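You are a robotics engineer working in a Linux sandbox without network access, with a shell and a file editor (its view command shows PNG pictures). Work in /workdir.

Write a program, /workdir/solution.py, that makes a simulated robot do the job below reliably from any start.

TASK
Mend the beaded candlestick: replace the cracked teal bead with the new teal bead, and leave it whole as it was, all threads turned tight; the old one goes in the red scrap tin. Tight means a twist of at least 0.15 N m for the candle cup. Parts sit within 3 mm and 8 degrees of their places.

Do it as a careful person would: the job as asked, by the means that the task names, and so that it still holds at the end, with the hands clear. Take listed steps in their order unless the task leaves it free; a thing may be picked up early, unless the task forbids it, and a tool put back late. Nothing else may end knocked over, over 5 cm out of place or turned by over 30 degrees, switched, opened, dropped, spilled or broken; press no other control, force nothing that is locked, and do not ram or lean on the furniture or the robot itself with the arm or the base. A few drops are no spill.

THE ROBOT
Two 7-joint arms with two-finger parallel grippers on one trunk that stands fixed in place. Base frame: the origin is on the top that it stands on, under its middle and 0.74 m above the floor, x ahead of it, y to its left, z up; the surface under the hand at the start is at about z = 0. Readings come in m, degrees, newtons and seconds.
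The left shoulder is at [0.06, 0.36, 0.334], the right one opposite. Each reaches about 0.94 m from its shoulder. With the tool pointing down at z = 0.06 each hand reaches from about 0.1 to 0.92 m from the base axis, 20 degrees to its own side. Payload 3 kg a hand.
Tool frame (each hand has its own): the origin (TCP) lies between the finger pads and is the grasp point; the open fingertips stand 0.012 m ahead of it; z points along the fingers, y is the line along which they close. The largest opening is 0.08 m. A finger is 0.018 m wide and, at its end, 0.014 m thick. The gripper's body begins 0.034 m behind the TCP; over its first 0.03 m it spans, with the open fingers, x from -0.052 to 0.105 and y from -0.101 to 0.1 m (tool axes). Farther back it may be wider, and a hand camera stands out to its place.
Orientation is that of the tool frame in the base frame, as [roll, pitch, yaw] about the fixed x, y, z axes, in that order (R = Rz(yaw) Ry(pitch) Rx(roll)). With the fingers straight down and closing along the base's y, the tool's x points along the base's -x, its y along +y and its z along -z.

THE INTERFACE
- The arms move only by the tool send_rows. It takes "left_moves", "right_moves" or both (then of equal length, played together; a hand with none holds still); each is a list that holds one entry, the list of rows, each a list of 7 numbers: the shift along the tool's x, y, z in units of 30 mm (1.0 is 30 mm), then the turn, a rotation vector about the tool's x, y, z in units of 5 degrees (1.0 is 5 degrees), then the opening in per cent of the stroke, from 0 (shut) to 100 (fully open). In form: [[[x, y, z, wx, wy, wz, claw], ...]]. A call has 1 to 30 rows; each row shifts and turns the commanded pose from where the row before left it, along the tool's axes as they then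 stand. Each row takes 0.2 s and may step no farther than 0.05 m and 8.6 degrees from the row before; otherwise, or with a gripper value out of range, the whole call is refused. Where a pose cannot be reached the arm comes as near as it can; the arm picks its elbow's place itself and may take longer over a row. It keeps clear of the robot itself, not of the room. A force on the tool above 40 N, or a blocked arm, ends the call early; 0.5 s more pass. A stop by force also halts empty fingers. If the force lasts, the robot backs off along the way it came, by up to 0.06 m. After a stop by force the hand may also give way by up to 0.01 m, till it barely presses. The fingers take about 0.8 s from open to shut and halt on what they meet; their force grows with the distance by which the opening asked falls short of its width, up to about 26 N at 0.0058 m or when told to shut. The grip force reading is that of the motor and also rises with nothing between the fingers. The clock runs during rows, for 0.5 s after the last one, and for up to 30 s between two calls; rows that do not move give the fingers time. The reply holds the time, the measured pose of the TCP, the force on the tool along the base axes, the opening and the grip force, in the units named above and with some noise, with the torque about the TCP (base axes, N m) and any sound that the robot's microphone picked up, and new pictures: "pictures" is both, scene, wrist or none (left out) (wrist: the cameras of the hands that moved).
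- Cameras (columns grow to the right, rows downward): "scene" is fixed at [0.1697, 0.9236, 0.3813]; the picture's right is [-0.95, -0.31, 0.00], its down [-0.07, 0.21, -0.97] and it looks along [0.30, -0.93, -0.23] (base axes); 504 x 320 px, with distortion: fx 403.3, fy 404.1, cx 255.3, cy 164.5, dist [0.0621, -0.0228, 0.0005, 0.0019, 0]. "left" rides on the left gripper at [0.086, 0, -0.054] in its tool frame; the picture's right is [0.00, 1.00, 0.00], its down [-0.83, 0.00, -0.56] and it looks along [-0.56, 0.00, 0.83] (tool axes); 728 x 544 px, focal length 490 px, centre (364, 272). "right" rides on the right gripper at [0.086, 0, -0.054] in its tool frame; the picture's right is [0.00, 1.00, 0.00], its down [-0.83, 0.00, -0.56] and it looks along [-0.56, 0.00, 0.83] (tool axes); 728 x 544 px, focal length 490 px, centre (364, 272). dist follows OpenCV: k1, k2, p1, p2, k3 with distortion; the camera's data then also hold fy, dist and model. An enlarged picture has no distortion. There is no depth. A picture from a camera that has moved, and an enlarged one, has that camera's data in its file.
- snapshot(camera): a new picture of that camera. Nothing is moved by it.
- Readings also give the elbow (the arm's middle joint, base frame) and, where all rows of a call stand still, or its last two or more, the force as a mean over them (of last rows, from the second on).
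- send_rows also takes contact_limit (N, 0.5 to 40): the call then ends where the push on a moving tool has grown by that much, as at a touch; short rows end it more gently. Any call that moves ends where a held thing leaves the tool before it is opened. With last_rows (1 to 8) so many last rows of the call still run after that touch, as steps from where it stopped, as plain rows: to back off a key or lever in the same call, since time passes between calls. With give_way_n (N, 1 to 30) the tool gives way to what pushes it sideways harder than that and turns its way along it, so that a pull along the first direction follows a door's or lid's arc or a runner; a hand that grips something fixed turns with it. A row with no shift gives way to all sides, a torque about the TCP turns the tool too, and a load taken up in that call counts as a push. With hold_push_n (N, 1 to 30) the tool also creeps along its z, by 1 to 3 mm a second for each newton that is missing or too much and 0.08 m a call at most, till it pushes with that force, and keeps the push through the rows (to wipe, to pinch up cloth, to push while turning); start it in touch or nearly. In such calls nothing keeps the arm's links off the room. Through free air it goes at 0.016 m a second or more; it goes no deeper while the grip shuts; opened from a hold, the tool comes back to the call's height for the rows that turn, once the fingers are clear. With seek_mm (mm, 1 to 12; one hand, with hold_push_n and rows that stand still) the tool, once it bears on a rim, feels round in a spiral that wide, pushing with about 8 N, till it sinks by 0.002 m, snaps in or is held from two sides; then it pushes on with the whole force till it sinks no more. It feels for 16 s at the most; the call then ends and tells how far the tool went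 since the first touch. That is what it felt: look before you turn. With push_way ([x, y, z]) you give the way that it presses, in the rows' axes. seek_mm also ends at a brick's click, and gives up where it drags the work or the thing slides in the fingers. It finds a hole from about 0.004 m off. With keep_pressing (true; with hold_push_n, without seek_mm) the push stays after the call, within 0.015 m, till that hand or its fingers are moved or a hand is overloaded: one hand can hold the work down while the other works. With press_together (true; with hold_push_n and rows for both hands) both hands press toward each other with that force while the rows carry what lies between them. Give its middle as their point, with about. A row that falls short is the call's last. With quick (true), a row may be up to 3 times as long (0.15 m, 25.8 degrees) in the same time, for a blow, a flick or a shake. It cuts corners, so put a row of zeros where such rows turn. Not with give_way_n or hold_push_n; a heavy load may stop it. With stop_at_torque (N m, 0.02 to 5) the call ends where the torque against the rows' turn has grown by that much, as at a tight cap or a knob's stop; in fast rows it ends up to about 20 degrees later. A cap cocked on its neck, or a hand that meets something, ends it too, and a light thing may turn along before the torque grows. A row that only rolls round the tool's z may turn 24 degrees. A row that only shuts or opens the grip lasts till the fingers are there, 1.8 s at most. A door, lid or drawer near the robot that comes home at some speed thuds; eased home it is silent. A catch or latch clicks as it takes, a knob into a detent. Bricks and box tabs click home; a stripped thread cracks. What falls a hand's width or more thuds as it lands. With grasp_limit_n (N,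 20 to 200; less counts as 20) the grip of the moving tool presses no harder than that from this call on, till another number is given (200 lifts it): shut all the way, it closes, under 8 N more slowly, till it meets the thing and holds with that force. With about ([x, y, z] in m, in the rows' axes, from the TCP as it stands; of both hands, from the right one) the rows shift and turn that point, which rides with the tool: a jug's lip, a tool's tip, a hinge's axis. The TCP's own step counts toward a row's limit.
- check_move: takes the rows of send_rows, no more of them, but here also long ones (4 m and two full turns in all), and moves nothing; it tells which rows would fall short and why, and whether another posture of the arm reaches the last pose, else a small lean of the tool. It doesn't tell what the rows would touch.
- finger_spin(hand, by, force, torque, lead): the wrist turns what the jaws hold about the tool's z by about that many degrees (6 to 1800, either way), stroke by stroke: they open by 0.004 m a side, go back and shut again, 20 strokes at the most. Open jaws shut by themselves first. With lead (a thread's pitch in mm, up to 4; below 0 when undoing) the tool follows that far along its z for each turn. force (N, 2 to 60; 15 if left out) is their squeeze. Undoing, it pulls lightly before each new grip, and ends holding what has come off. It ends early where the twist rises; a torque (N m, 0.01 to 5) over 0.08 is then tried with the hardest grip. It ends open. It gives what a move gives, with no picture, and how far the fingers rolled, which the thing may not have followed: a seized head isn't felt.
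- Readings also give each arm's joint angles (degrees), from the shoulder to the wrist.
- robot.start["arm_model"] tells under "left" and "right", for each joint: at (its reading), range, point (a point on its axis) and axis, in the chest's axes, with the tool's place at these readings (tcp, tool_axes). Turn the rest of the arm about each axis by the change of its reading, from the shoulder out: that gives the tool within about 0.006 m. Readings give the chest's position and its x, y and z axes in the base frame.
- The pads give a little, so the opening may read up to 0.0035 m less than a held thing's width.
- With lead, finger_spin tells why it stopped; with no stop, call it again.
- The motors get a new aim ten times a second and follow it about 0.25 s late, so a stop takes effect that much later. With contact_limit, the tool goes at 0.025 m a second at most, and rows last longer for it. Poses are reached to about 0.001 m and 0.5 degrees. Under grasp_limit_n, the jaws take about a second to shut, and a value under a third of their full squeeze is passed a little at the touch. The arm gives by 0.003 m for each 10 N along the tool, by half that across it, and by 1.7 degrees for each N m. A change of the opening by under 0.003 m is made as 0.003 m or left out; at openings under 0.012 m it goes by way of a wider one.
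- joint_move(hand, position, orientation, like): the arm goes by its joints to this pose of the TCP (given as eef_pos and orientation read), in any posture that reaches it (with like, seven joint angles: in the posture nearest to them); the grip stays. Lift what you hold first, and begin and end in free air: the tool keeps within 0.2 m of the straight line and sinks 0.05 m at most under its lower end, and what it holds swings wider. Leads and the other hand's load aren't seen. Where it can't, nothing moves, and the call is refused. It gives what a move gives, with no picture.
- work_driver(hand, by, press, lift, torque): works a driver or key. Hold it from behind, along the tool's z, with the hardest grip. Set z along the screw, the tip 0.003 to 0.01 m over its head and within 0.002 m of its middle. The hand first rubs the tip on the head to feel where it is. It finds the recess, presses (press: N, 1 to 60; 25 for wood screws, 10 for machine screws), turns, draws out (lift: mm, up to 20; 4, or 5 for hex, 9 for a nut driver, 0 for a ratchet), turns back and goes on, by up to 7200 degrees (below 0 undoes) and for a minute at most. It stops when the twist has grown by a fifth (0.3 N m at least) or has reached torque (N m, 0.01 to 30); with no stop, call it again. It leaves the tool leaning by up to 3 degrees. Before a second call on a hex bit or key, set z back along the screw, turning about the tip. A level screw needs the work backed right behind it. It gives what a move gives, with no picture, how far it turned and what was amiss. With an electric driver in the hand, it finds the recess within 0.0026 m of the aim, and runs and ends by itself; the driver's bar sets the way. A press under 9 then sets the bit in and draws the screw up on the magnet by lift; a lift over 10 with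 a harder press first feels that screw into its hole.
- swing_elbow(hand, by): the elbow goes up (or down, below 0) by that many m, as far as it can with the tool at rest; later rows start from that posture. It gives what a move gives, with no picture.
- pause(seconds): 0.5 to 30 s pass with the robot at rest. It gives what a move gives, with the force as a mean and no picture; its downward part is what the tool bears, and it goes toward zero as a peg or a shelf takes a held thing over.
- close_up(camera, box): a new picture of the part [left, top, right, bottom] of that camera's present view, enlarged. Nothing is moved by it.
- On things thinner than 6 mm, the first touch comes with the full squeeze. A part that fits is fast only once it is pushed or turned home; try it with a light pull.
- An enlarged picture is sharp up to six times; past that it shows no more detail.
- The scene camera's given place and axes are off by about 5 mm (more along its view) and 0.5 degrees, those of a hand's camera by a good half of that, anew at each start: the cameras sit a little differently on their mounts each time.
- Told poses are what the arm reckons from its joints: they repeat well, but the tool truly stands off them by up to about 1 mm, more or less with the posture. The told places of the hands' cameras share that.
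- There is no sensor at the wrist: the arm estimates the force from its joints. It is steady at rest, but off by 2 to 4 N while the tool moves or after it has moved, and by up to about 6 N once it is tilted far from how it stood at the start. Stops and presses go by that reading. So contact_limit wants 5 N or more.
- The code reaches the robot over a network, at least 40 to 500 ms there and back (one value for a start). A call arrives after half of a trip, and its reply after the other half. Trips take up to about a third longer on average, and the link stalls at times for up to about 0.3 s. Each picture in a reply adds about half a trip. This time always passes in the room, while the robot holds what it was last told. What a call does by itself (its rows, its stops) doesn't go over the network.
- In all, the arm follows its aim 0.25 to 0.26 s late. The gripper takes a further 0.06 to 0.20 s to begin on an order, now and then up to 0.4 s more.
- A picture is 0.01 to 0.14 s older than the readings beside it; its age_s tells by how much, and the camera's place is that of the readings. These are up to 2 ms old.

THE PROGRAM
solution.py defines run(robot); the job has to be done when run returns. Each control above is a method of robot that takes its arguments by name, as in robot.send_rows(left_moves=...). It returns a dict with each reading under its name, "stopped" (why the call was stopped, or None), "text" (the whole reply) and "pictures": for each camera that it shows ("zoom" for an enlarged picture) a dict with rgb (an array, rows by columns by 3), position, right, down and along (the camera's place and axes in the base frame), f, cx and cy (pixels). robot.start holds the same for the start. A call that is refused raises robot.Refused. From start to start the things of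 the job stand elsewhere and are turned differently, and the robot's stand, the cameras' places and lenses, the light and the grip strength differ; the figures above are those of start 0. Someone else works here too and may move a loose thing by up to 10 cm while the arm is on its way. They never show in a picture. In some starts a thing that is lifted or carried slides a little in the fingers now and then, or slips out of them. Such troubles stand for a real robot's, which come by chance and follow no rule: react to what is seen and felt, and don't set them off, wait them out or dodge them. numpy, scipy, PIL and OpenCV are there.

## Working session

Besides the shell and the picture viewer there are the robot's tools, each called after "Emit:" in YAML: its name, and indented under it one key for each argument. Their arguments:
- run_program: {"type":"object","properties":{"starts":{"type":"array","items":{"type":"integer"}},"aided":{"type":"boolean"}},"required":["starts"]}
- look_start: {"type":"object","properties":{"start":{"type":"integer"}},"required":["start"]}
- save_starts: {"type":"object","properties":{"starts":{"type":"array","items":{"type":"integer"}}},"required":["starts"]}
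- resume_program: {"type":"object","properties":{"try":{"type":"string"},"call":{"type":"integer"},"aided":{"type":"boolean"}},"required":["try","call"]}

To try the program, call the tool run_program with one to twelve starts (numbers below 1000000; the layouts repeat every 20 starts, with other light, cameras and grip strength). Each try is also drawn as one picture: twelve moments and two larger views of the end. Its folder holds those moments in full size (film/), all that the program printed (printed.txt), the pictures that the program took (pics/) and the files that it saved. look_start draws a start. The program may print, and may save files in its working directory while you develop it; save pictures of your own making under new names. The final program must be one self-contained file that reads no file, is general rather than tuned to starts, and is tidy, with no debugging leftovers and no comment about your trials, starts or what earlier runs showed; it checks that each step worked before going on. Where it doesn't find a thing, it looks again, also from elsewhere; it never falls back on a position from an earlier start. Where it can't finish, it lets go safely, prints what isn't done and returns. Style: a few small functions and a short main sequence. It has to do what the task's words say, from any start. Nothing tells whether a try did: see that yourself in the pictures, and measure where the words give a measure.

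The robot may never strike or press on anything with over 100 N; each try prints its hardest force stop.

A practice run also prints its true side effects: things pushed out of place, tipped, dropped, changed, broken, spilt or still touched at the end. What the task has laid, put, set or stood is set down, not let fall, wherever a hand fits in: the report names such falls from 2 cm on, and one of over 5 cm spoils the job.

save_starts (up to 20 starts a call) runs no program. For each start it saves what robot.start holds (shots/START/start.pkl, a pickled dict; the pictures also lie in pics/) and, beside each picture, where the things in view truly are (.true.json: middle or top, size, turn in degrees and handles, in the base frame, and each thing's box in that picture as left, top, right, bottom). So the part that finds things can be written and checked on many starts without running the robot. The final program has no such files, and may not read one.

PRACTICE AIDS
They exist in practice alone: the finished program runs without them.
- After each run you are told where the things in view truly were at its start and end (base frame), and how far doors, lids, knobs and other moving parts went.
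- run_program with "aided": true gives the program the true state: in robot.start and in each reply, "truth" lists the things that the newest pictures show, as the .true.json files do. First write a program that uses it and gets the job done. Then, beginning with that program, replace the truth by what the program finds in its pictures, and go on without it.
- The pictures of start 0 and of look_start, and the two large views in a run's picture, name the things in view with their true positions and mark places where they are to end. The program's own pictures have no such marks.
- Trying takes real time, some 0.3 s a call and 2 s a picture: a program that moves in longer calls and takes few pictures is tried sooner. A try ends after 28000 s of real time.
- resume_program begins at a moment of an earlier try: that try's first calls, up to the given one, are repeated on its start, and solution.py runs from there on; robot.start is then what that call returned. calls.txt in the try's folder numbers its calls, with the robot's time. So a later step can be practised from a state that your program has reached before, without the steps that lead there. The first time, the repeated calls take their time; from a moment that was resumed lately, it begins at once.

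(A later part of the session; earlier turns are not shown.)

```bash
cd /workdir/dev; ls; wc -l p*.py; cat build.sh; cat p1_things.py p2_arm.py
```

```text
base.py
build.sh
dbg.py
e1.py
e2.py
e3.py
e4.py
e5.py
e6.py
e7.py
e8.py
e9.py
ed.py
eye_truth.py
f.sh
final.py
job1.py
kin.py
layouts.py
logs.py
motion.py
old
p1_things.py
p2_arm.py
p3_sight.py
p4_job.py
plantest.py
reach.py
rec.py
t1.py
t10.py
t11.py
t12.py
t13.py
t14.py
t15.py
t16.py
t17.py
t18.py
t19.py
t2.py
t20.py
t21.py
t22.py
t23.py
t24.py
t25.py
t3.py
t4.py
t5.py
t6.py
t7.py
t8.py
t9.py
tw.py
v0.py
vt.py
wrap.py
x1.py
x2.py
x3.py
x4.py
x5.py
x6.py
x7.py
  130 p1_things.py
  323 p2_arm.py
  166 p3_sight.py
  451 p4_job.py
   22 plantest.py
 1092 total
#!/bin/bash
# build.sh final | debug [experiment.py]
cd /workdir/dev
cat p1_things.py p2_arm.py p3_sight.py p4_job.py > final.py
if [ "$1" = final ]; then cp final.py ../solution.py; else cat final.py wrap.py $2 > ../solution.py; fi
python3 -c "import ast;ast.parse(open('/workdir/solution.py').read())"; wc -l final.py
"""Mends the beaded candlestick with the right arm and its hand camera.

The cup is unscrewed, the parts over the cracked bead are parked on the repair board, the cracked bead is laid in
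the tin, the new bead and the parked parts go back on the rod, and the cup is screwed tight.
Lengths are in metres, angles in degrees. A thing's place is the middle of its underside.
"""
from copy import copy
from dataclasses import dataclass
from itertools import chain, islice, product

import cv2
import numpy as np
from scipy.optimize import least_squares
from scipy.spatial.transform import Rotation as Rot

UP = np.array([0.0, 0.0, 1.0])
SHOULDER = np.array([0.06, -0.36, 0.334])
BOARD = (0.58, 0.26)    # size of the repair board
MAT_Z = 0.012
TIN_FLOOR = 0.016
ROD_TOP = 0.175
PITCH = 0.00125         # of the cup's thread
THREAD = 0.007          # how far the cup rises till it is free
TIGHT = 0.165           # twist in N m
STANDING = 15           # a part that leans by less stands on its end
TRAVEL_Z = 0.245        # here the TCP clears the candlestick, whatever it holds
LOOKOUTS = [(0.34, 0.09, 0.53), (0.34, -0.1, 0.53), (0.3, 0.22, 0.48), (0.26, -0.02, 0.5), (0.32, -0.28, 0.53)]
CALIBRATION = (0.02, 0.02, 0, 0, 0, 0, 0.003, 0.003, 0.003, 0.3, 0.3, 0.3)     # doubt in the pose and the mount
REST = ((0, 0, 0), (0, 0, 0))
HUES = {'brass': 75, 'orange': 42, 'red': -4, 'teal': 188}


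class Surprise(Exception):
    """Something is not as expected: look again and try anew."""


class Trouble(Exception):
    """The job cannot be finished."""


def flat(heading):
    return np.stack([np.cos(np.radians(heading)), np.sin(np.radians(heading)), 0.0 * heading], -1)


def unit(v):
    return v / np.linalg.norm(v, axis=-1, keepdims=True)


def turned(*profile):
    """Points on a turned shape, from pairs of height and radius in millimetres."""
    return np.concatenate([flat(np.arange(0, 360, 4)) * r + UP * z for z, r in profile]) / 1000


def bead(radius, height, end_radius):
    z = np.linspace(-1, 1, 25)
    return turned(*zip((z + 1) * height / 2, np.sqrt(radius ** 2 - z ** 2 * (radius ** 2 - end_radius ** 2))))


def tray(length, width, corner, height):
    rings = turned((1, corner - 3), (5, corner), (height, corner))
    return rings + np.sign(rings) * (length / 2 - corner, width / 2 - corner, 0) / 1000


@dataclass(frozen=True, eq=False)
class Thing:
    name: str
    colour: str
    pieces: tuple       # convex clouds of points whose outline shows the colour
    radius: float
    height: float
    waist: float        # height at which it is sought and held
    plain: tuple = ()   # further pieces, of another or no clear colour
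    seat: float = 0     # height of its underside on the rod
    tilt: float = 0     # lean of the hand that lets the rod pass the palm


STICK = Thing('candlestick', 'brass', (turned((1, 45), (7, 45), (8.5, 43.5), (24, 13)),), 0.045, 0.024, 0.007,
              plain=(bead(21, 36, 7) + UP * 0.034, turned((0, 4), (163, 4))))       # the white bead and the rod
TIN = Thing('scrap tin', 'red', (tray(110, 90, 14, 28),), 0.055, 0.028, 0.028)
CUP = Thing('candle cup', 'brass', (turned((35, 15.5), (38, 15.5)), turned((0, 9), (13, 9))), 0.0155, 0.038, 0.024,
            plain=(turned((13, 13), (14, 14), (35, 14)),), seat=0.164)
PAN = Thing('drip pan', 'brass', (turned((1.2, 26), (3, 29), (11, 29)),), 0.029, 0.011, 0.007, seat=0.156)
ORANGE = Thing('orange bead', 'orange', (bead(16.8, 28, 9),), 0.017, 0.028, 0.014, seat=0.128)
SPACER = Thing('brass spacer', 'brass', (turned((0, 11.5), (1.5, 13), (8.5, 13), (10, 11.5)),), 0.013, 0.01, 0.005,
               seat=0.118, tilt=48)
OLD = Thing('cracked bead', 'teal', (bead(23.5, 36, 7),), 0.024, 0.036, 0.0185, seat=0.082, tilt=53)
NEW = Thing('new bead', 'teal', (bead(23.5, 36, 7),), 0.024, 0.036, 0.0185, seat=0.082, tilt=53)
BEADS = (ORANGE, OLD, NEW)


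def solids_of(thing, stack=(), fallen=False):
    """Its convex pieces, each with the colour that its outline shows; for the candlestick, with those of the stack."""
    solids = [(thing.colour, piece) for piece in thing.pieces]
    solids += [(thing.colour if fallen else None, piece) for piece in thing.plain]      # upright walls mirror the mat
    if thing is STICK:
        solids += [(colour, piece + UP * (part.seat - MAT_Z)) for part in stack for colour, piece in solids_of(part)]
    return solids


def posed(points, pose):
    """A pose is a place and a rotation vector."""
    return points @ Rot.from_rotvec(pose[3:6], degrees=True).as_matrix().T + pose[:3]


def shape_of(part, pose):
    return posed(np.concatenate(part.pieces + part.plain), pose)


def upright(point, z):
    return np.r_[point[:2], z, 0, 0, 0]


def leaning(part, lean, toward=0):
    """The pose in which the part leans so, with its middle at the origin."""
    pose = np.r_[0, 0, 0, flat(toward + 90) * lean]
    return np.r_[posed(-UP * part.height / 2, pose), pose[3:]]


def lean_of(part, pose):
    """How far the part is from standing, and the heading toward which its top points."""
    axis = posed(UP, pose) - pose[:3]
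    if axis[2] < 0 and part not in (CUP, PAN):      # the others may stand on either end
        axis = -axis
    return np.degrees(np.arccos(np.clip(axis[2], -1, 1))), np.degrees(np.arctan2(axis[1], axis[0]))


def within(points, pose, size):
    """Whether the points lie in the rectangle of that pose and size."""
    local = (points - pose[:3]) @ flat(pose[5] + np.array([0, 90])).T
    return (np.abs(local) < np.divide(size, 2)).all(-1)


def tool_axes(heading, tilt):
    """Fingers down and the camera toward `heading`, then the fingers swung that way by `tilt`."""
    return Rot.from_euler('ZY', [heading, -tilt], degrees=True).as_matrix() @ np.diag([1.0, -1.0, -1.0])


def homeward(p):
    """The heading from p to the shoulder: the wrist is at ease with the camera on that side."""
    return 180 + np.degrees(np.arctan2(p[..., 1] - SHOULDER[1], p[..., 0] - SHOULDER[0]))


def at_height(point, z):
    return np.r_[point[:2], z]


def finger_drop(tilt):
    """How far the fingertips reach below the TCP."""
    return 0.012 * np.cos(np.radians(tilt)) + 0.009 * abs(np.sin(np.radians(tilt)))


def grip_point(part, pose, heading, tilt):
    """Where the TCP holds the part, the fingertips staying above its lowest point."""
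    point = posed(UP * part.waist, pose) - 0.004 * tool_axes(heading, tilt)[:, 2]
    return at_height(point, max(point[2], shape_of(part, pose)[:, 2].min() + finger_drop(tilt) + 0.0008))


class Arm:
    """One arm. Moves are planned from the measured place, so each takes out the error of the last."""

    def __init__(self, robot, name):
        self.robot, self.name = robot, name
        self.width = 0.08
        self.note(robot.start)
        self.aim_axes = self.axes

    def note(self, reply):
        self.reply = reply
        self.pos = np.array(reply[self.name + '_eef_pos'])
        self.axes = Rot.from_euler('xyz', reply[self.name + '_orientation'], degrees=True).as_matrix()
        self.joints = reply[self.name + '_joint angles']
        self.opening = reply[self.name + '_opening']
        self.force = np.array(reply[self.name + '_force'])
        self.twist = reply[self.name + '_wrist_torque'][2]
        about = homeward(self.pos) - self.joints[6]
        self.heading = about + (np.degrees(np.arctan2(self.axes[0, 1], -self.axes[1, 1])) - about + 180) % 360 - 180
        self.tilt = np.degrees(np.arcsin(self.axes[2, 0]))

    def send(self, steps, **options):
        """Plays steps given as (shift, turn) in the tool's axes; tells whether they ran to their end."""
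        for i in range(0, len(steps), 30):
            shifts, turns = np.array(steps[i:i + 30], float).transpose(1, 0, 2)
            rows = np.c_[shifts / 0.03, turns / 5, np.full(len(turns), min(self.width / 0.0008, 100))]
            self.note(self.robot.send_rows(**{self.name + '_moves': [rows.tolist()]}, **options))
            if self.reply['stopped'] or 'out of reach' in self.reply['text']:
                if turns.any() or "row's line" not in self.reply['text']:
                    self.aim_axes = self.axes
                if 'left the tool' in self.reply['text']:
                    raise Surprise('the part slipped from the fingers')
                return False
            for turn in Rot.from_rotvec(turns, degrees=True).as_matrix():
                self.aim_axes = self.aim_axes @ turn
        return True

    def through(self, *stops, step=0.045):
        """Moves through stops given as (position, heading, tilt)."""
        steps, pos, axes = [], self.pos, self.aim_axes
        here = np.r_[pos, self.heading, self.tilt]
        for stop in stops:
            there = np.hstack(stop)
            count = int(max(np.linalg.norm((there - here)[:3]) / step, np.hypot(*(there - here)[3:]) / 7.5)) + 1
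            for point in np.linspace(here, there, count + 1)[1:]:
                new_axes = tool_axes(*point[3:])
                steps.append((axes.T @ (point[:3] - pos), Rot.from_matrix(axes.T @ new_axes).as_rotvec(degrees=True)))
                pos, axes = point[:3], new_axes
            here = there
        return self.send(steps + [REST] * 3)

    def along(self, points, **options):
        """One row to each point, without turning."""
        return self.send([(shift, (0, 0, 0)) for shift in np.diff([self.pos, *points], axis=0) @ self.aim_axes], **options)

    def to(self, pos, step=0.025):
        return self.along([*np.linspace(self.pos, pos, int(np.linalg.norm(pos - self.pos) / step) + 2)[1:], pos, pos])

    def lower(self, point, gentle=()):
        """Straight down to the point or to a touch, slowly near the `gentle` heights."""
        heights = [max(self.pos[2], point[2] + 0.001)]
        while heights[-1] > point[2]:
            slow = any(abs(heights[-1] - z) < 0.007 for z in gentle)
            heights.append(max(heights[-1] - (0.0013 if slow else 0.005), point[2]))
        return self.along([at_height(point, z) for z in heights], contact_limit=7)

    def sink(self, point, leeway, gentle):
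        """As lower, but a touch above the leeway has to be felt twice. Gives the height reached."""
        if not self.lower(point, gentle) and self.pos[2] > point[2] + leeway:
            self.to(self.pos + UP * 0.004)
            self.lower(point, gentle)
        return self.pos[2]

    def repose(self, joints):
        """Takes the posture nearest to these joint angles, the hand ending as it stands."""
        try:
            self.note(self.robot.joint_move(hand=self.name, position=self.pos.tolist(), like=joints,
                                            orientation=self.reply[self.name + '_orientation']))
            self.aim_axes = self.axes
        except self.robot.Refused:
            pass        # the posture that it has will do

    def rise(self):
        if self.pos[2] < TRAVEL_Z - 0.005:
            self.to(at_height(self.pos, TRAVEL_Z))

    def untwist(self):
        """Sets a twisted shoulder straight, in free air."""
        if abs(self.joints[2]) > 60:
            self.rise()
            self.through((np.array([0.33, 0.05, 0.33]), 235, 0))
            self.repose([55, 0, 0, 115, 0, 60, 0])

    def travel(self, pos, heading, tilt=0, by_way_of=()):
        """Up, then across at a safe height."""
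        self.rise()
        halfway = (self.heading + heading) / 2, (self.tilt + tilt) / 2
        return self.through(*[(point, *halfway) for point in by_way_of], (pos, heading, tilt))

    def grip(self, width, rows=1, **options):
        self.width = width
        return self.send([REST] * rows, **options)

    def gripping(self):
        return self.opening > self.width + 0.002

    def twirl(self, down, turn, rest=0):
        """Turns the upright hand clockwise on its way down, then rests for some rows."""
        count = int(np.clip(abs(turn) / 5, 1, 10))
        return self.send([((0, 0, down / count), (0, 0, turn / count))] * count + [REST] * rest)

    def press(self, depth):
        """Presses down on what is held, then gives way to the sideways force that this makes."""
        free = self.force
        return self.twirl(depth, 0, rest=2) and self.along([self.pos + at_height(self.force - free, 0) * 0.0003])

    def fingers(self):
        """Two boxes round the fingers, in the tool's axes."""
        box = np.array(list(product((-0.012, 0.012), self.opening / 2 + np.array([-0.002, 0.04]), (-0.034, 0.013))))
        return [box, box * (1, -1, 1)]


def arm_spheres(tcp, heading, tilt, opening):
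    """Forearm (the first twelve), hand and camera as spheres (x, y, z, radius) for n poses; the last is the wrist."""
    body = [(x, y, z, 0.012) for x in (-0.02, 0.02) for y in np.linspace(-0.092, 0.092, 9) for z in (-0.046, -0.067, -0.088)]
    fingers = [(0, side * (opening / 2 + out), z, radius) for side in (-1, 1)
               for out, z, radius in ((0.005, 0.002, 0.012), (0.012, -0.02, 0.015))]
    body += [(-0.04, y, z, 0.015) for y in (-0.012, 0.012) for z in (-0.066, -0.085)]
    rest = [(0.095, 0, -0.065, 0.025), (0.06, 0, -0.08, 0.015), (0.045, 0.045, -0.125, 0.03), (0.045, -0.045, -0.125, 0.03),
            (0, 0, -0.13, 0.05), (0, 0, -0.25, 0.055), (0, 0, -0.207, 0.06)]
    local = np.array(body + fingers + rest)
    axes = Rot.from_euler('z', np.reshape(heading, (-1, 1)), degrees=True).as_matrix() @ tool_axes(0, tilt)
    hand = tcp[:, None] + local[:, :3] @ axes.transpose(0, 2, 1)
    wrist, along, forearm = hand[:, -1], axes[:, :, 2], []
    for lean in (-0.17, 0, 0.17):       # the arm picks its elbow's place itself
        to_elbow = unit(0.55 * (SHOULDER - wrist) + 0.22 * UP + lean * unit(np.cross(UP, SHOULDER - wrist)))
        side = unit(np.cross(along, to_elbow))
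        joint = wrist + 0.088 * np.cross(side, along)
        forearm += [joint + across * side + back * to_elbow for across in (0, 0.08) for back in (0, 0.09)]
    centres = np.concatenate([np.stack(forearm, 1), hand], 1)
    radii = np.broadcast_to(np.r_[np.full(len(forearm), 0.055), local[:, 3]], centres.shape[:2])
    return np.dstack([centres, radii])


def gap(spheres, posts):
    """The least room between spheres (..., n, 4) and upright cylinders (x, y, radius, top)."""
    room = np.full(spheres.shape[:-2], np.inf)
    for x, y, radius, top in posts:
        beside = np.hypot(spheres[..., 0] - x, spheres[..., 1] - y) - radius - spheres[..., 3]
        above = spheres[..., 2] - spheres[..., 3] - top
        room = np.minimum(room, np.maximum(beside, 2 * above).min(-1))
    return room


def open_width(part):
    return min(2 * part.radius + 0.02, 0.08)


class Bench:
    """What is known about where things stand, and where that leaves room for the hand."""

    ROBOT = [(0.06, 0.36, 0.12, 0.7), (0.06, -0.36, 0.11, 0.7), (0.0, 0.0, 0.04, 1.0), (0.02, 0.0, 0.07, 0.12)]

    def __init__(self):
        self.board = self.peg = None
        self.at = {}        # poses of the things that stand on their own
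        self.stack = [OLD, SPACER, ORANGE, PAN, CUP]
        self.shunned = []   # headings of the hand with which the present step has failed

    def in_tin(self, point):
        return TIN in self.at and within(point[..., :3], self.at[TIN], (0.1, 0.08))

    def floor(self, thing, point):
        if thing is not TIN and self.in_tin(point):
            return TIN_FLOOR
        return MAT_Z if within(point[:3], self.board, BOARD) else 0.0

    def in_front(self, point):
        """Whether the point lies between the robot and the leaflet, whose drawings look like the parts."""
        return 0.1 < point[0] < self.board[0] + 0.19 and abs(point[1] - self.board[1]) < 0.45

    def clouds(self, without=()):
        """The shapes of all that is known, with room for what lies in the tin and for the loosened cup."""
        return [posed(cloud, pose) + UP * more for thing, pose in self.at.items() if thing not in without
                for _, cloud in solids_of(thing, self.stack) for more in {0, {TIN: 0.015, STICK: THREAD}.get(thing, 0)}]

    def posts(self, without=()):
        """All that stands in the hand's way, as upright cylinders."""
        posts = [] if self.peg is None else [(*self.peg[:2], 0.004, 0.028)]
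        for thing, pose in self.at.items():
            if thing in without:
                continue
            if thing is STICK:
                shape = [(0.046, 0.021), (0.033, 0.029), (0.022, 0.082), (0.005, ROD_TOP)]
                shape += [(part.radius, part.seat + part.height) for part in self.stack]
            elif thing is TIN:
                shape = [(0.068, 0.04), (0.045, 0.06)]
            else:
                cloud = shape_of(thing, pose)
                pose = (cloud.min(0) + cloud.max(0)) / 2
                shape = [(np.linalg.norm((cloud - pose)[:, :2], axis=1).max(), cloud[:, 2].max())]
            posts += [(*pose[:2], *entry) for entry in shape]
        return posts

    def grid(self, step, margin):
        """Points all over the mat, and how far each is from its edge."""
        half = np.divide(BOARD, 2)
        local = np.array(list(product(*[np.linspace(-h, h, int(2 * h / step) + 1) for h in half - margin], [0])))
        return posed(local, self.board), (half - np.abs(local[:, :2])).min(1)

    def rate(self, tcp, heading, tilt, opening, posts):
        """How good the poses are, about in metres of room; below zero they collide or are out of reach."""
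        spheres = arm_spheres(tcp, heading, tilt, opening)
        leaflet = self.board[0] + 0.155 + 0.5 * spheres[..., 2]       # it leans back behind the board
        to_leaflet = (0.89 * (leaflet - spheres[..., 0]) - spheres[..., 3]).min(-1)
        room = np.min([gap(spheres, posts), gap(spheres[:, 12:], self.ROBOT), to_leaflet], 0)
        wrist = spheres[:, -1, :3] - SHOULDER
        spans = np.linalg.norm([wrist, wrist + np.outer(TRAVEL_Z - tcp[:, 2], UP)], axis=2)
        reach = np.minimum(0.785 - spans.max(0), spans.min(0) - 0.35)
        strain = ((heading - homeward(tcp) - 15) / 120) ** 2
        rating = np.minimum(np.minimum(room, 0.025), reach / 2) + 0.05 * np.minimum(room, 0.06) - 0.002 * strain
        for failed in self.shunned:
            rating = np.where(np.abs(heading - failed) < 20, np.minimum(0.4 * rating, rating) - 0.002, rating)
        return rating

    def best_headings(self, part, points, tilt, posts):
        """The best heading of the hand for the part standing at each point, and its rating."""
        swings = np.arange(-135, 136, 15) if tilt > 30 else np.arange(-90, 181, 15)
        headings = homeward(points)[:, None] + swings
        tcp = np.repeat(points + UP * grip_point(part, np.zeros(6), 0, tilt), len(swings), 0)
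        rating = self.rate(tcp, headings.ravel(), tilt, open_width(part), posts).reshape(headings.shape)
        best = np.arange(len(points)), np.argmax(rating, 1)
        return headings[best], rating[best]

    def heading_for(self, part, point, tilt, without=()):
        headings, _ = self.best_headings(part, point[None, :3], tilt, self.posts([part, *without]))
        return headings[0]

    def grip_for(self, part):
        """Heading and tilt of the hand for picking up the part, and the tilt at which it then stands upright.

        A standing part is best taken with the tilt that the rod asks for, a fallen one so that it can be stood up.
        """
        pose, posts = self.at[part], self.posts([part])
        lean, toward = lean_of(part, pose)
        home, options = homeward(pose), []
        if self.floor(part, pose) < MAT_Z:
            posts += [(*point[:2], 0.01, MAT_Z) for point in self.grid(0.015, 0.008)[0] if np.linalg.norm(point - pose[:3]) < 0.15]
        for tilt in (part.tilt, 0, 25, -15, -25, 50):
            lowest, highest = (-135, 135) if tilt > 30 else (-95, 200)
            ways = [(home + swing, 0) for swing in range(lowest, highest + 1, 15)]
            if lean > STANDING:
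                ways = [(home + np.clip((toward + turn - home + 128) % 360 - 128, lowest, highest), way)
                        for turn, way in ((0, 1), (180, -1))] + ways
            for heading, way in ways:
                if way and abs((heading - toward + 90 * way - 90 + 180) % 360 - 180) > 25:
                    continue
                rating = self.rate(grip_point(part, pose, heading, tilt)[None], heading, tilt, open_width(part), posts)[0]
                standing = np.clip(tilt + way * lean, -27, 60)
                left = lean - abs(standing - tilt) if lean > STANDING else 20 * (tilt != part.tilt) + abs(tilt - part.tilt) / 10
                options.append((min(rating, 0.008) + 0.01 * rating - 2e-5 * max(left, 5), heading, tilt, standing))
        return max(options)[1:]

    def spot_for(self, part, tilts, following=()):
        """A free spot on the mat for grips with these tilts; it leaves room for the new bead and the parts that follow."""
        posts, hands = self.posts([part, *following]), []
        grid, to_edge = self.grid(0.015, 0.035)

        def hand_at(item, spot, tilt):
            heading = self.best_headings(item, spot[None], tilt, [post for post in posts if np.hypot(*(post[:2] - spot[:2])) > 0.005])[0][0]
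            return arm_spheres(grip_point(item, upright(spot, spot[2]), heading, tilt)[None], heading, tilt, open_width(item))[0]

        if NEW in self.at:
            hands.append(hand_at(NEW, self.at[NEW][:3], NEW.tilt))
        for item in [*following, part]:
            room = gap(np.c_[grid, np.full(len(grid), item.radius)][:, None], posts) - 0.008
            room = np.minimum(room, to_edge - 0.005 - item.radius)
            for hand in hands:
                room = np.minimum(room, [gap(hand, [(*s[:2], item.radius, MAT_Z + item.height)]) - 0.005 for s in grid])
            free = room > min(0, room.max() - 0.005)
            spots, rating = grid[free], room[free] + 0.005
            for tilt in tilts if item is part else (0, item.tilt):
                rating = np.minimum(rating, self.best_headings(item, spots, tilt, posts)[1])
            spot = spots[np.argmax(rating - 0.01 * np.linalg.norm(spots - self.at[STICK][:3], axis=1))]
            hands.append(hand_at(item, spot, item.tilt))
            posts.append((*spot[:2], item.radius, MAT_Z + item.height))
        return spot

    def round_tin(self, start, end):
        """A waypoint, where one is needed, that keeps a carried part from passing over the tin."""
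        tin, way = self.at[TIN][:2], (end - start)[:2]
        along = (tin - start[:2]) @ way / max(way @ way, 1e-6)
        if not 0.1 < along < 0.9 or np.linalg.norm(start[:2] + along * way - tin) > 0.1:
            return []
        sides = [at_height(tin + side * 0.115 * unit(way)[::-1] * (1, -1), TRAVEL_Z) for side in (-1, 1)]
        return [min(sides, key=lambda point: abs(point[0] - max(self.board[0], 0.28)))]
```

```bash
cd /workdir/dev; cat p3_sight.py
```

```text
def sample(image, pixels):
    pixels = np.float32(pixels)
    values = cv2.remap(image, pixels[..., 0], pixels[..., 1], cv2.INTER_LINEAR, borderMode=cv2.BORDER_CONSTANT)
    return values.reshape(pixels.shape[:-1])


def chroma_of(picture):
    """The logarithms of red over green and green over blue; they hardly change with the light."""
    return -np.diff(np.log(cv2.GaussianBlur(np.float32(picture['rgb']), (0, 0), 0.8) + 8), axis=2)


class View:
    """A picture of the hand camera. `mount` is the camera's true shift and turn from its told place."""

    def __init__(self, picture, mount, grey, hand):
        self.picture, self.mount = picture, mount
        self.chroma = chroma_of(picture) - np.float32(grey)
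        green = cv2.GaussianBlur(np.float32(picture['rgb'][..., 1]), (0, 0), 0.6)
        glare = np.clip((green / max(np.percentile(green, 99.8), 220) - 0.87) * 8, 0, 1)      # brass that mirrors a lamp
        self.tint = {}
        for colour, hue in HUES.items():
            along, across = (self.chroma @ np.float32(flat(hue + turn)[:2]) for turn in (0, 90))
            tint = np.clip(along - 1.5 * np.abs(across), glare if colour == 'brass' else 0, 0.6)
            self.tint[colour] = cv2.morphologyEx(tint, cv2.MORPH_CLOSE, np.ones((5, 5), np.uint8))
        self.clear = ~self.cover(hand, grow=10)

    def frame(self, mount=None):
        mount = self.mount if mount is None else mount
        axes = np.array([self.picture[name] for name in ('right', 'down', 'along')], float).T
        return self.picture['position'] + axes @ mount[:3], axes @ Rot.from_rotvec(mount[3:], degrees=True).as_matrix()

    def project(self, points, mount=None):
        position, axes = self.frame(mount)
        local = (points - position) @ axes
        return local[..., :2] / np.maximum(local[..., 2:], 0.01) * self.picture['f'] + (self.picture['cx'], self.picture['cy']) - 0.5

    def onto(self, pixels, z):
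        """Where the pixels' rays meet the height z."""
        position, axes = self.frame()
        rays = np.c_[(pixels + 0.5 - (self.picture['cx'], self.picture['cy'])) / self.picture['f'], np.ones(len(pixels))] @ axes.T
        return position + rays * (z - position[2]) / np.minimum(rays[:, 2:], -0.05)

    def cover(self, clouds, grow=0, mount=None):
        """The pixels that show these convex clouds."""
        mask = np.zeros(self.chroma.shape[:2], np.uint8)
        for cloud in clouds:
            cv2.fillConvexPoly(mask, cv2.convexHull(np.int32(np.round(self.project(cloud, mount)))), 1)
        return cv2.dilate(mask, np.ones((2 * grow + 1,) * 2, np.uint8)) > 0

    def past(self, clouds):
        """The view without what these clouds hide."""
        view = copy(self)
        view.clear = self.clear & ~self.cover(clouds, grow=2)
        return view

    def edges(self, solids, pose, mount, reach):
        """Seeks the colour's edge across the solids' outline.

        Gives the outline's points, their outward normals, the edge pixels, and how many points were in sight and in all.
        """
        own = self.cover([posed(cloud, pose) for _, cloud in solids], mount=mount)
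        own, in_sight = np.float32(own), np.float32(self.clear)
        steps, found, seen, total = np.arange(-reach - 2, reach + 2.1, 0.25), [np.zeros((0, 7))], 0, 0
        for colour, cloud in (solid for solid in solids if solid[0]):
            pixels = np.float32(self.project(posed(cloud, pose), mount))
            hull = cv2.convexHull(pixels, returnPoints=False)[:, 0]
            hull = np.r_[hull, hull[0]]
            run = np.r_[0, np.cumsum(np.linalg.norm(np.diff(pixels[hull], axis=0), axis=1))]
            points = np.stack([np.interp(np.linspace(0, run[-1], 90, endpoint=False), run, c) for c in cloud[hull].T], 1)
            pixels = self.project(posed(points, pose), mount)
            normals = unit(np.roll(pixels, -1, 0) - np.roll(pixels, 1, 0))[:, ::-1] * (1, -1)
            outside = (pixels + 4 * normals)[None]
            outer = sample(own, outside)[0] == 0
            usable = outer & (sample(in_sight, outside)[0] == 1)
            tint = sample(self.tint[colour], pixels[:, None] + steps[:, None] * normals[:, None])
            drop = tint[:, :-16] - tint[:, 16:]
            best = np.argmax(drop - 0.05 * np.abs(steps[8:-8]) / reach, 1)
            across = np.take_along_axis(tint, best[:, None] + np.arange(17), 1)
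            depth = across[:, :1] - across[:, -1:]
            offset = steps[best] + 0.25 * (np.clip((across - across[:, -1:]) / np.maximum(depth, 0.01), 0, 1).sum(1) - 0.5)
            found.append(np.c_[points, normals, pixels + offset[:, None] * normals][usable & (depth[:, 0] > 0.18)])
            seen, total = seen + usable.sum(), total + outer.sum()
        return (*np.split(np.concatenate(found), [3, 5], axis=1), seen, total)

    def darkness(self, points):
        """How much darker than their surroundings the points look."""
        light = np.log(np.float32(self.picture['rgb'].max(2)) + 8)
        spots = cv2.GaussianBlur(light, (0, 0), 10) - cv2.GaussianBlur(light, (0, 0), 3)
        return sample(spots * self.clear, self.project(points)[None])[0]

    def guesses(self, thing):
        """Places, best first, where a patch of the thing's colour and size shows."""
        tinted = np.float32((self.tint[thing.colour] > (0.5 if thing is ORANGE else 0.28)) & self.clear)
        near = cv2.dilate(tinted, np.ones((15, 15), np.uint8))
        spots = self.onto(3 * np.argwhere(near[::3, ::3])[:, ::-1], MAT_Z + thing.waist)[:30000]
        if not len(spots):
            return
        ring = flat(np.arange(0, 360, 15)) * thing.radius
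        core, inner, outer = (sample(tinted, self.project(spots[:, None] + ring * size)).mean(1) for size in (0.35, 0.8, 1.3))
        score = 0.3 * core + 0.7 * inner - outer
        while score.max() > 0.2:
            around = np.linalg.norm(spots - spots[np.argmax(score)], axis=1)
            yield spots[(around < thing.radius / 2) & (score > score.max() - 0.1)].mean(0)
            score[around < thing.radius] = 0

    def board(self):
        """The middle and the turn of the grey mat, or None: the best match of its outline in a plan of the bench."""
        step, corner = 0.004, np.array([-0.1, -0.7, MAT_Z])
        plan = self.project(corner + step * np.stack([*np.mgrid[:220, :380], np.zeros((220, 380))], -1))
        grey = sample(np.float32(np.where(np.linalg.norm(self.chroma, axis=2) < 0.13, 1, -1) * self.clear), plan)
        around, best = step * np.stack([*np.mgrid[-85:86, -85:86], np.zeros((171, 171))], -1), (0.55, None)
        for turn in np.arange(-120, -60, 1.0):
            outer, edge, inner = (within(around, np.r_[np.zeros(5), turn], np.subtract(BOARD, less)) for less in (-0.018, 0.012, 0.042))
            outline = np.float32(2 * edge - outer - 1.0 * inner)
            match = cv2.filter2D(grey, -1, outline / np.abs(outline).sum(), borderType=cv2.BORDER_CONSTANT)
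            if match.max() > best[0]:
                best = match.max(), np.r_[corner + step * np.r_[np.unravel_index(np.argmax(match), match.shape), 0], 0, 0, turn]
        return best[1]


def fit(views, solids, pose, freedom, reaches=(14, 6, 3)):
    """Fits the solids' outline to the views. `freedom` tells how far the pose, then the mount, may be off.

    Gives the pose, the mount, and the share of the outline in sight that lies on an edge.
    """
    first = np.r_[pose, views[0].mount]
    spread = np.diag(np.r_[freedom, np.zeros(12 - len(freedom))])[:, np.flatnonzero(freedom)]
    change = np.zeros(spread.shape[1])

    def misses(change):
        x = first + spread @ change
        return np.concatenate([((view.project(posed(points, x), x[6:]) - pixels) * normals).sum(1)
                               for view, (points, normals, pixels, _, _) in zip(views, found)])

    def costs(change):
        off = misses(change) * 4 / reach
        weight = reach / 2 * np.sqrt(12 * len(views) / max(len(off), 1))      # neighbouring points err alike
        return np.r_[weight * np.sign(off) * np.sqrt(np.log1p(off ** 2)), change]

    for reach in reaches:
        found = [view.edges(solids, *np.split(first + spread @ change, 2), reach) for view in views]
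        change = least_squares(costs, change).x
    seen, total = np.sum([entry[3:] for entry in found], 0)
    slack = 3 if solids[0][0] == 'teal' else 1.5        # the glaze pales toward its outline
    return *np.split(first + spread @ change, 2), (np.abs(misses(change)) < slack).sum() / max(seen, total / 2, 1)


def resting_pose(views, part, spot):
    """Tries the ways in which the part can lie at the spot. Gives the best pose and its quality."""
    fits = []
    for lean in {CUP: (0, 90, 180), PAN: (0, 35)}.get(part, (0, 90)):
        pose = leaning(part, lean)
        solids = [(colour, posed(cloud, pose)) for colour, cloud in solids_of(part, fallen=lean > 0)]
        middle = spot - UP * shape_of(part, pose)[:, 2].min()
        for toward in range(0, 360 if part in (CUP, PAN) else 180, 45) if lean % 180 else [0]:
            found, _, quality = fit(views, solids, np.r_[middle, 0, 0, toward], (0.02, 0.02, 0.002, 0, 0, 30))
            fits.append((quality - 0.1 * (lean > 0), lean, found[5], found[:3]))
    quality, lean, toward, middle = max(fits, key=lambda entry: entry[0])
    if part in (ORANGE, NEW):       # their outline hardly shows a lean, but their dark hole does
        ways = np.array([(lean, toward) for lean in range(0, 66, 4) for toward in np.arange(0, 360, 240 / (lean + 0.1))])
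        holes = np.array([middle - leaning(part, *way)[:3] for way in ways])
        dark = np.mean([view.darkness(holes) for view in views], 0)
        lean, toward = ways[np.argmax(dark)] if dark.max() > 0.25 else max(fits[1:], key=lambda entry: entry[0])[1:3]
    return leaning(part, lean, toward) + np.r_[middle, 0, 0, 0], quality
```

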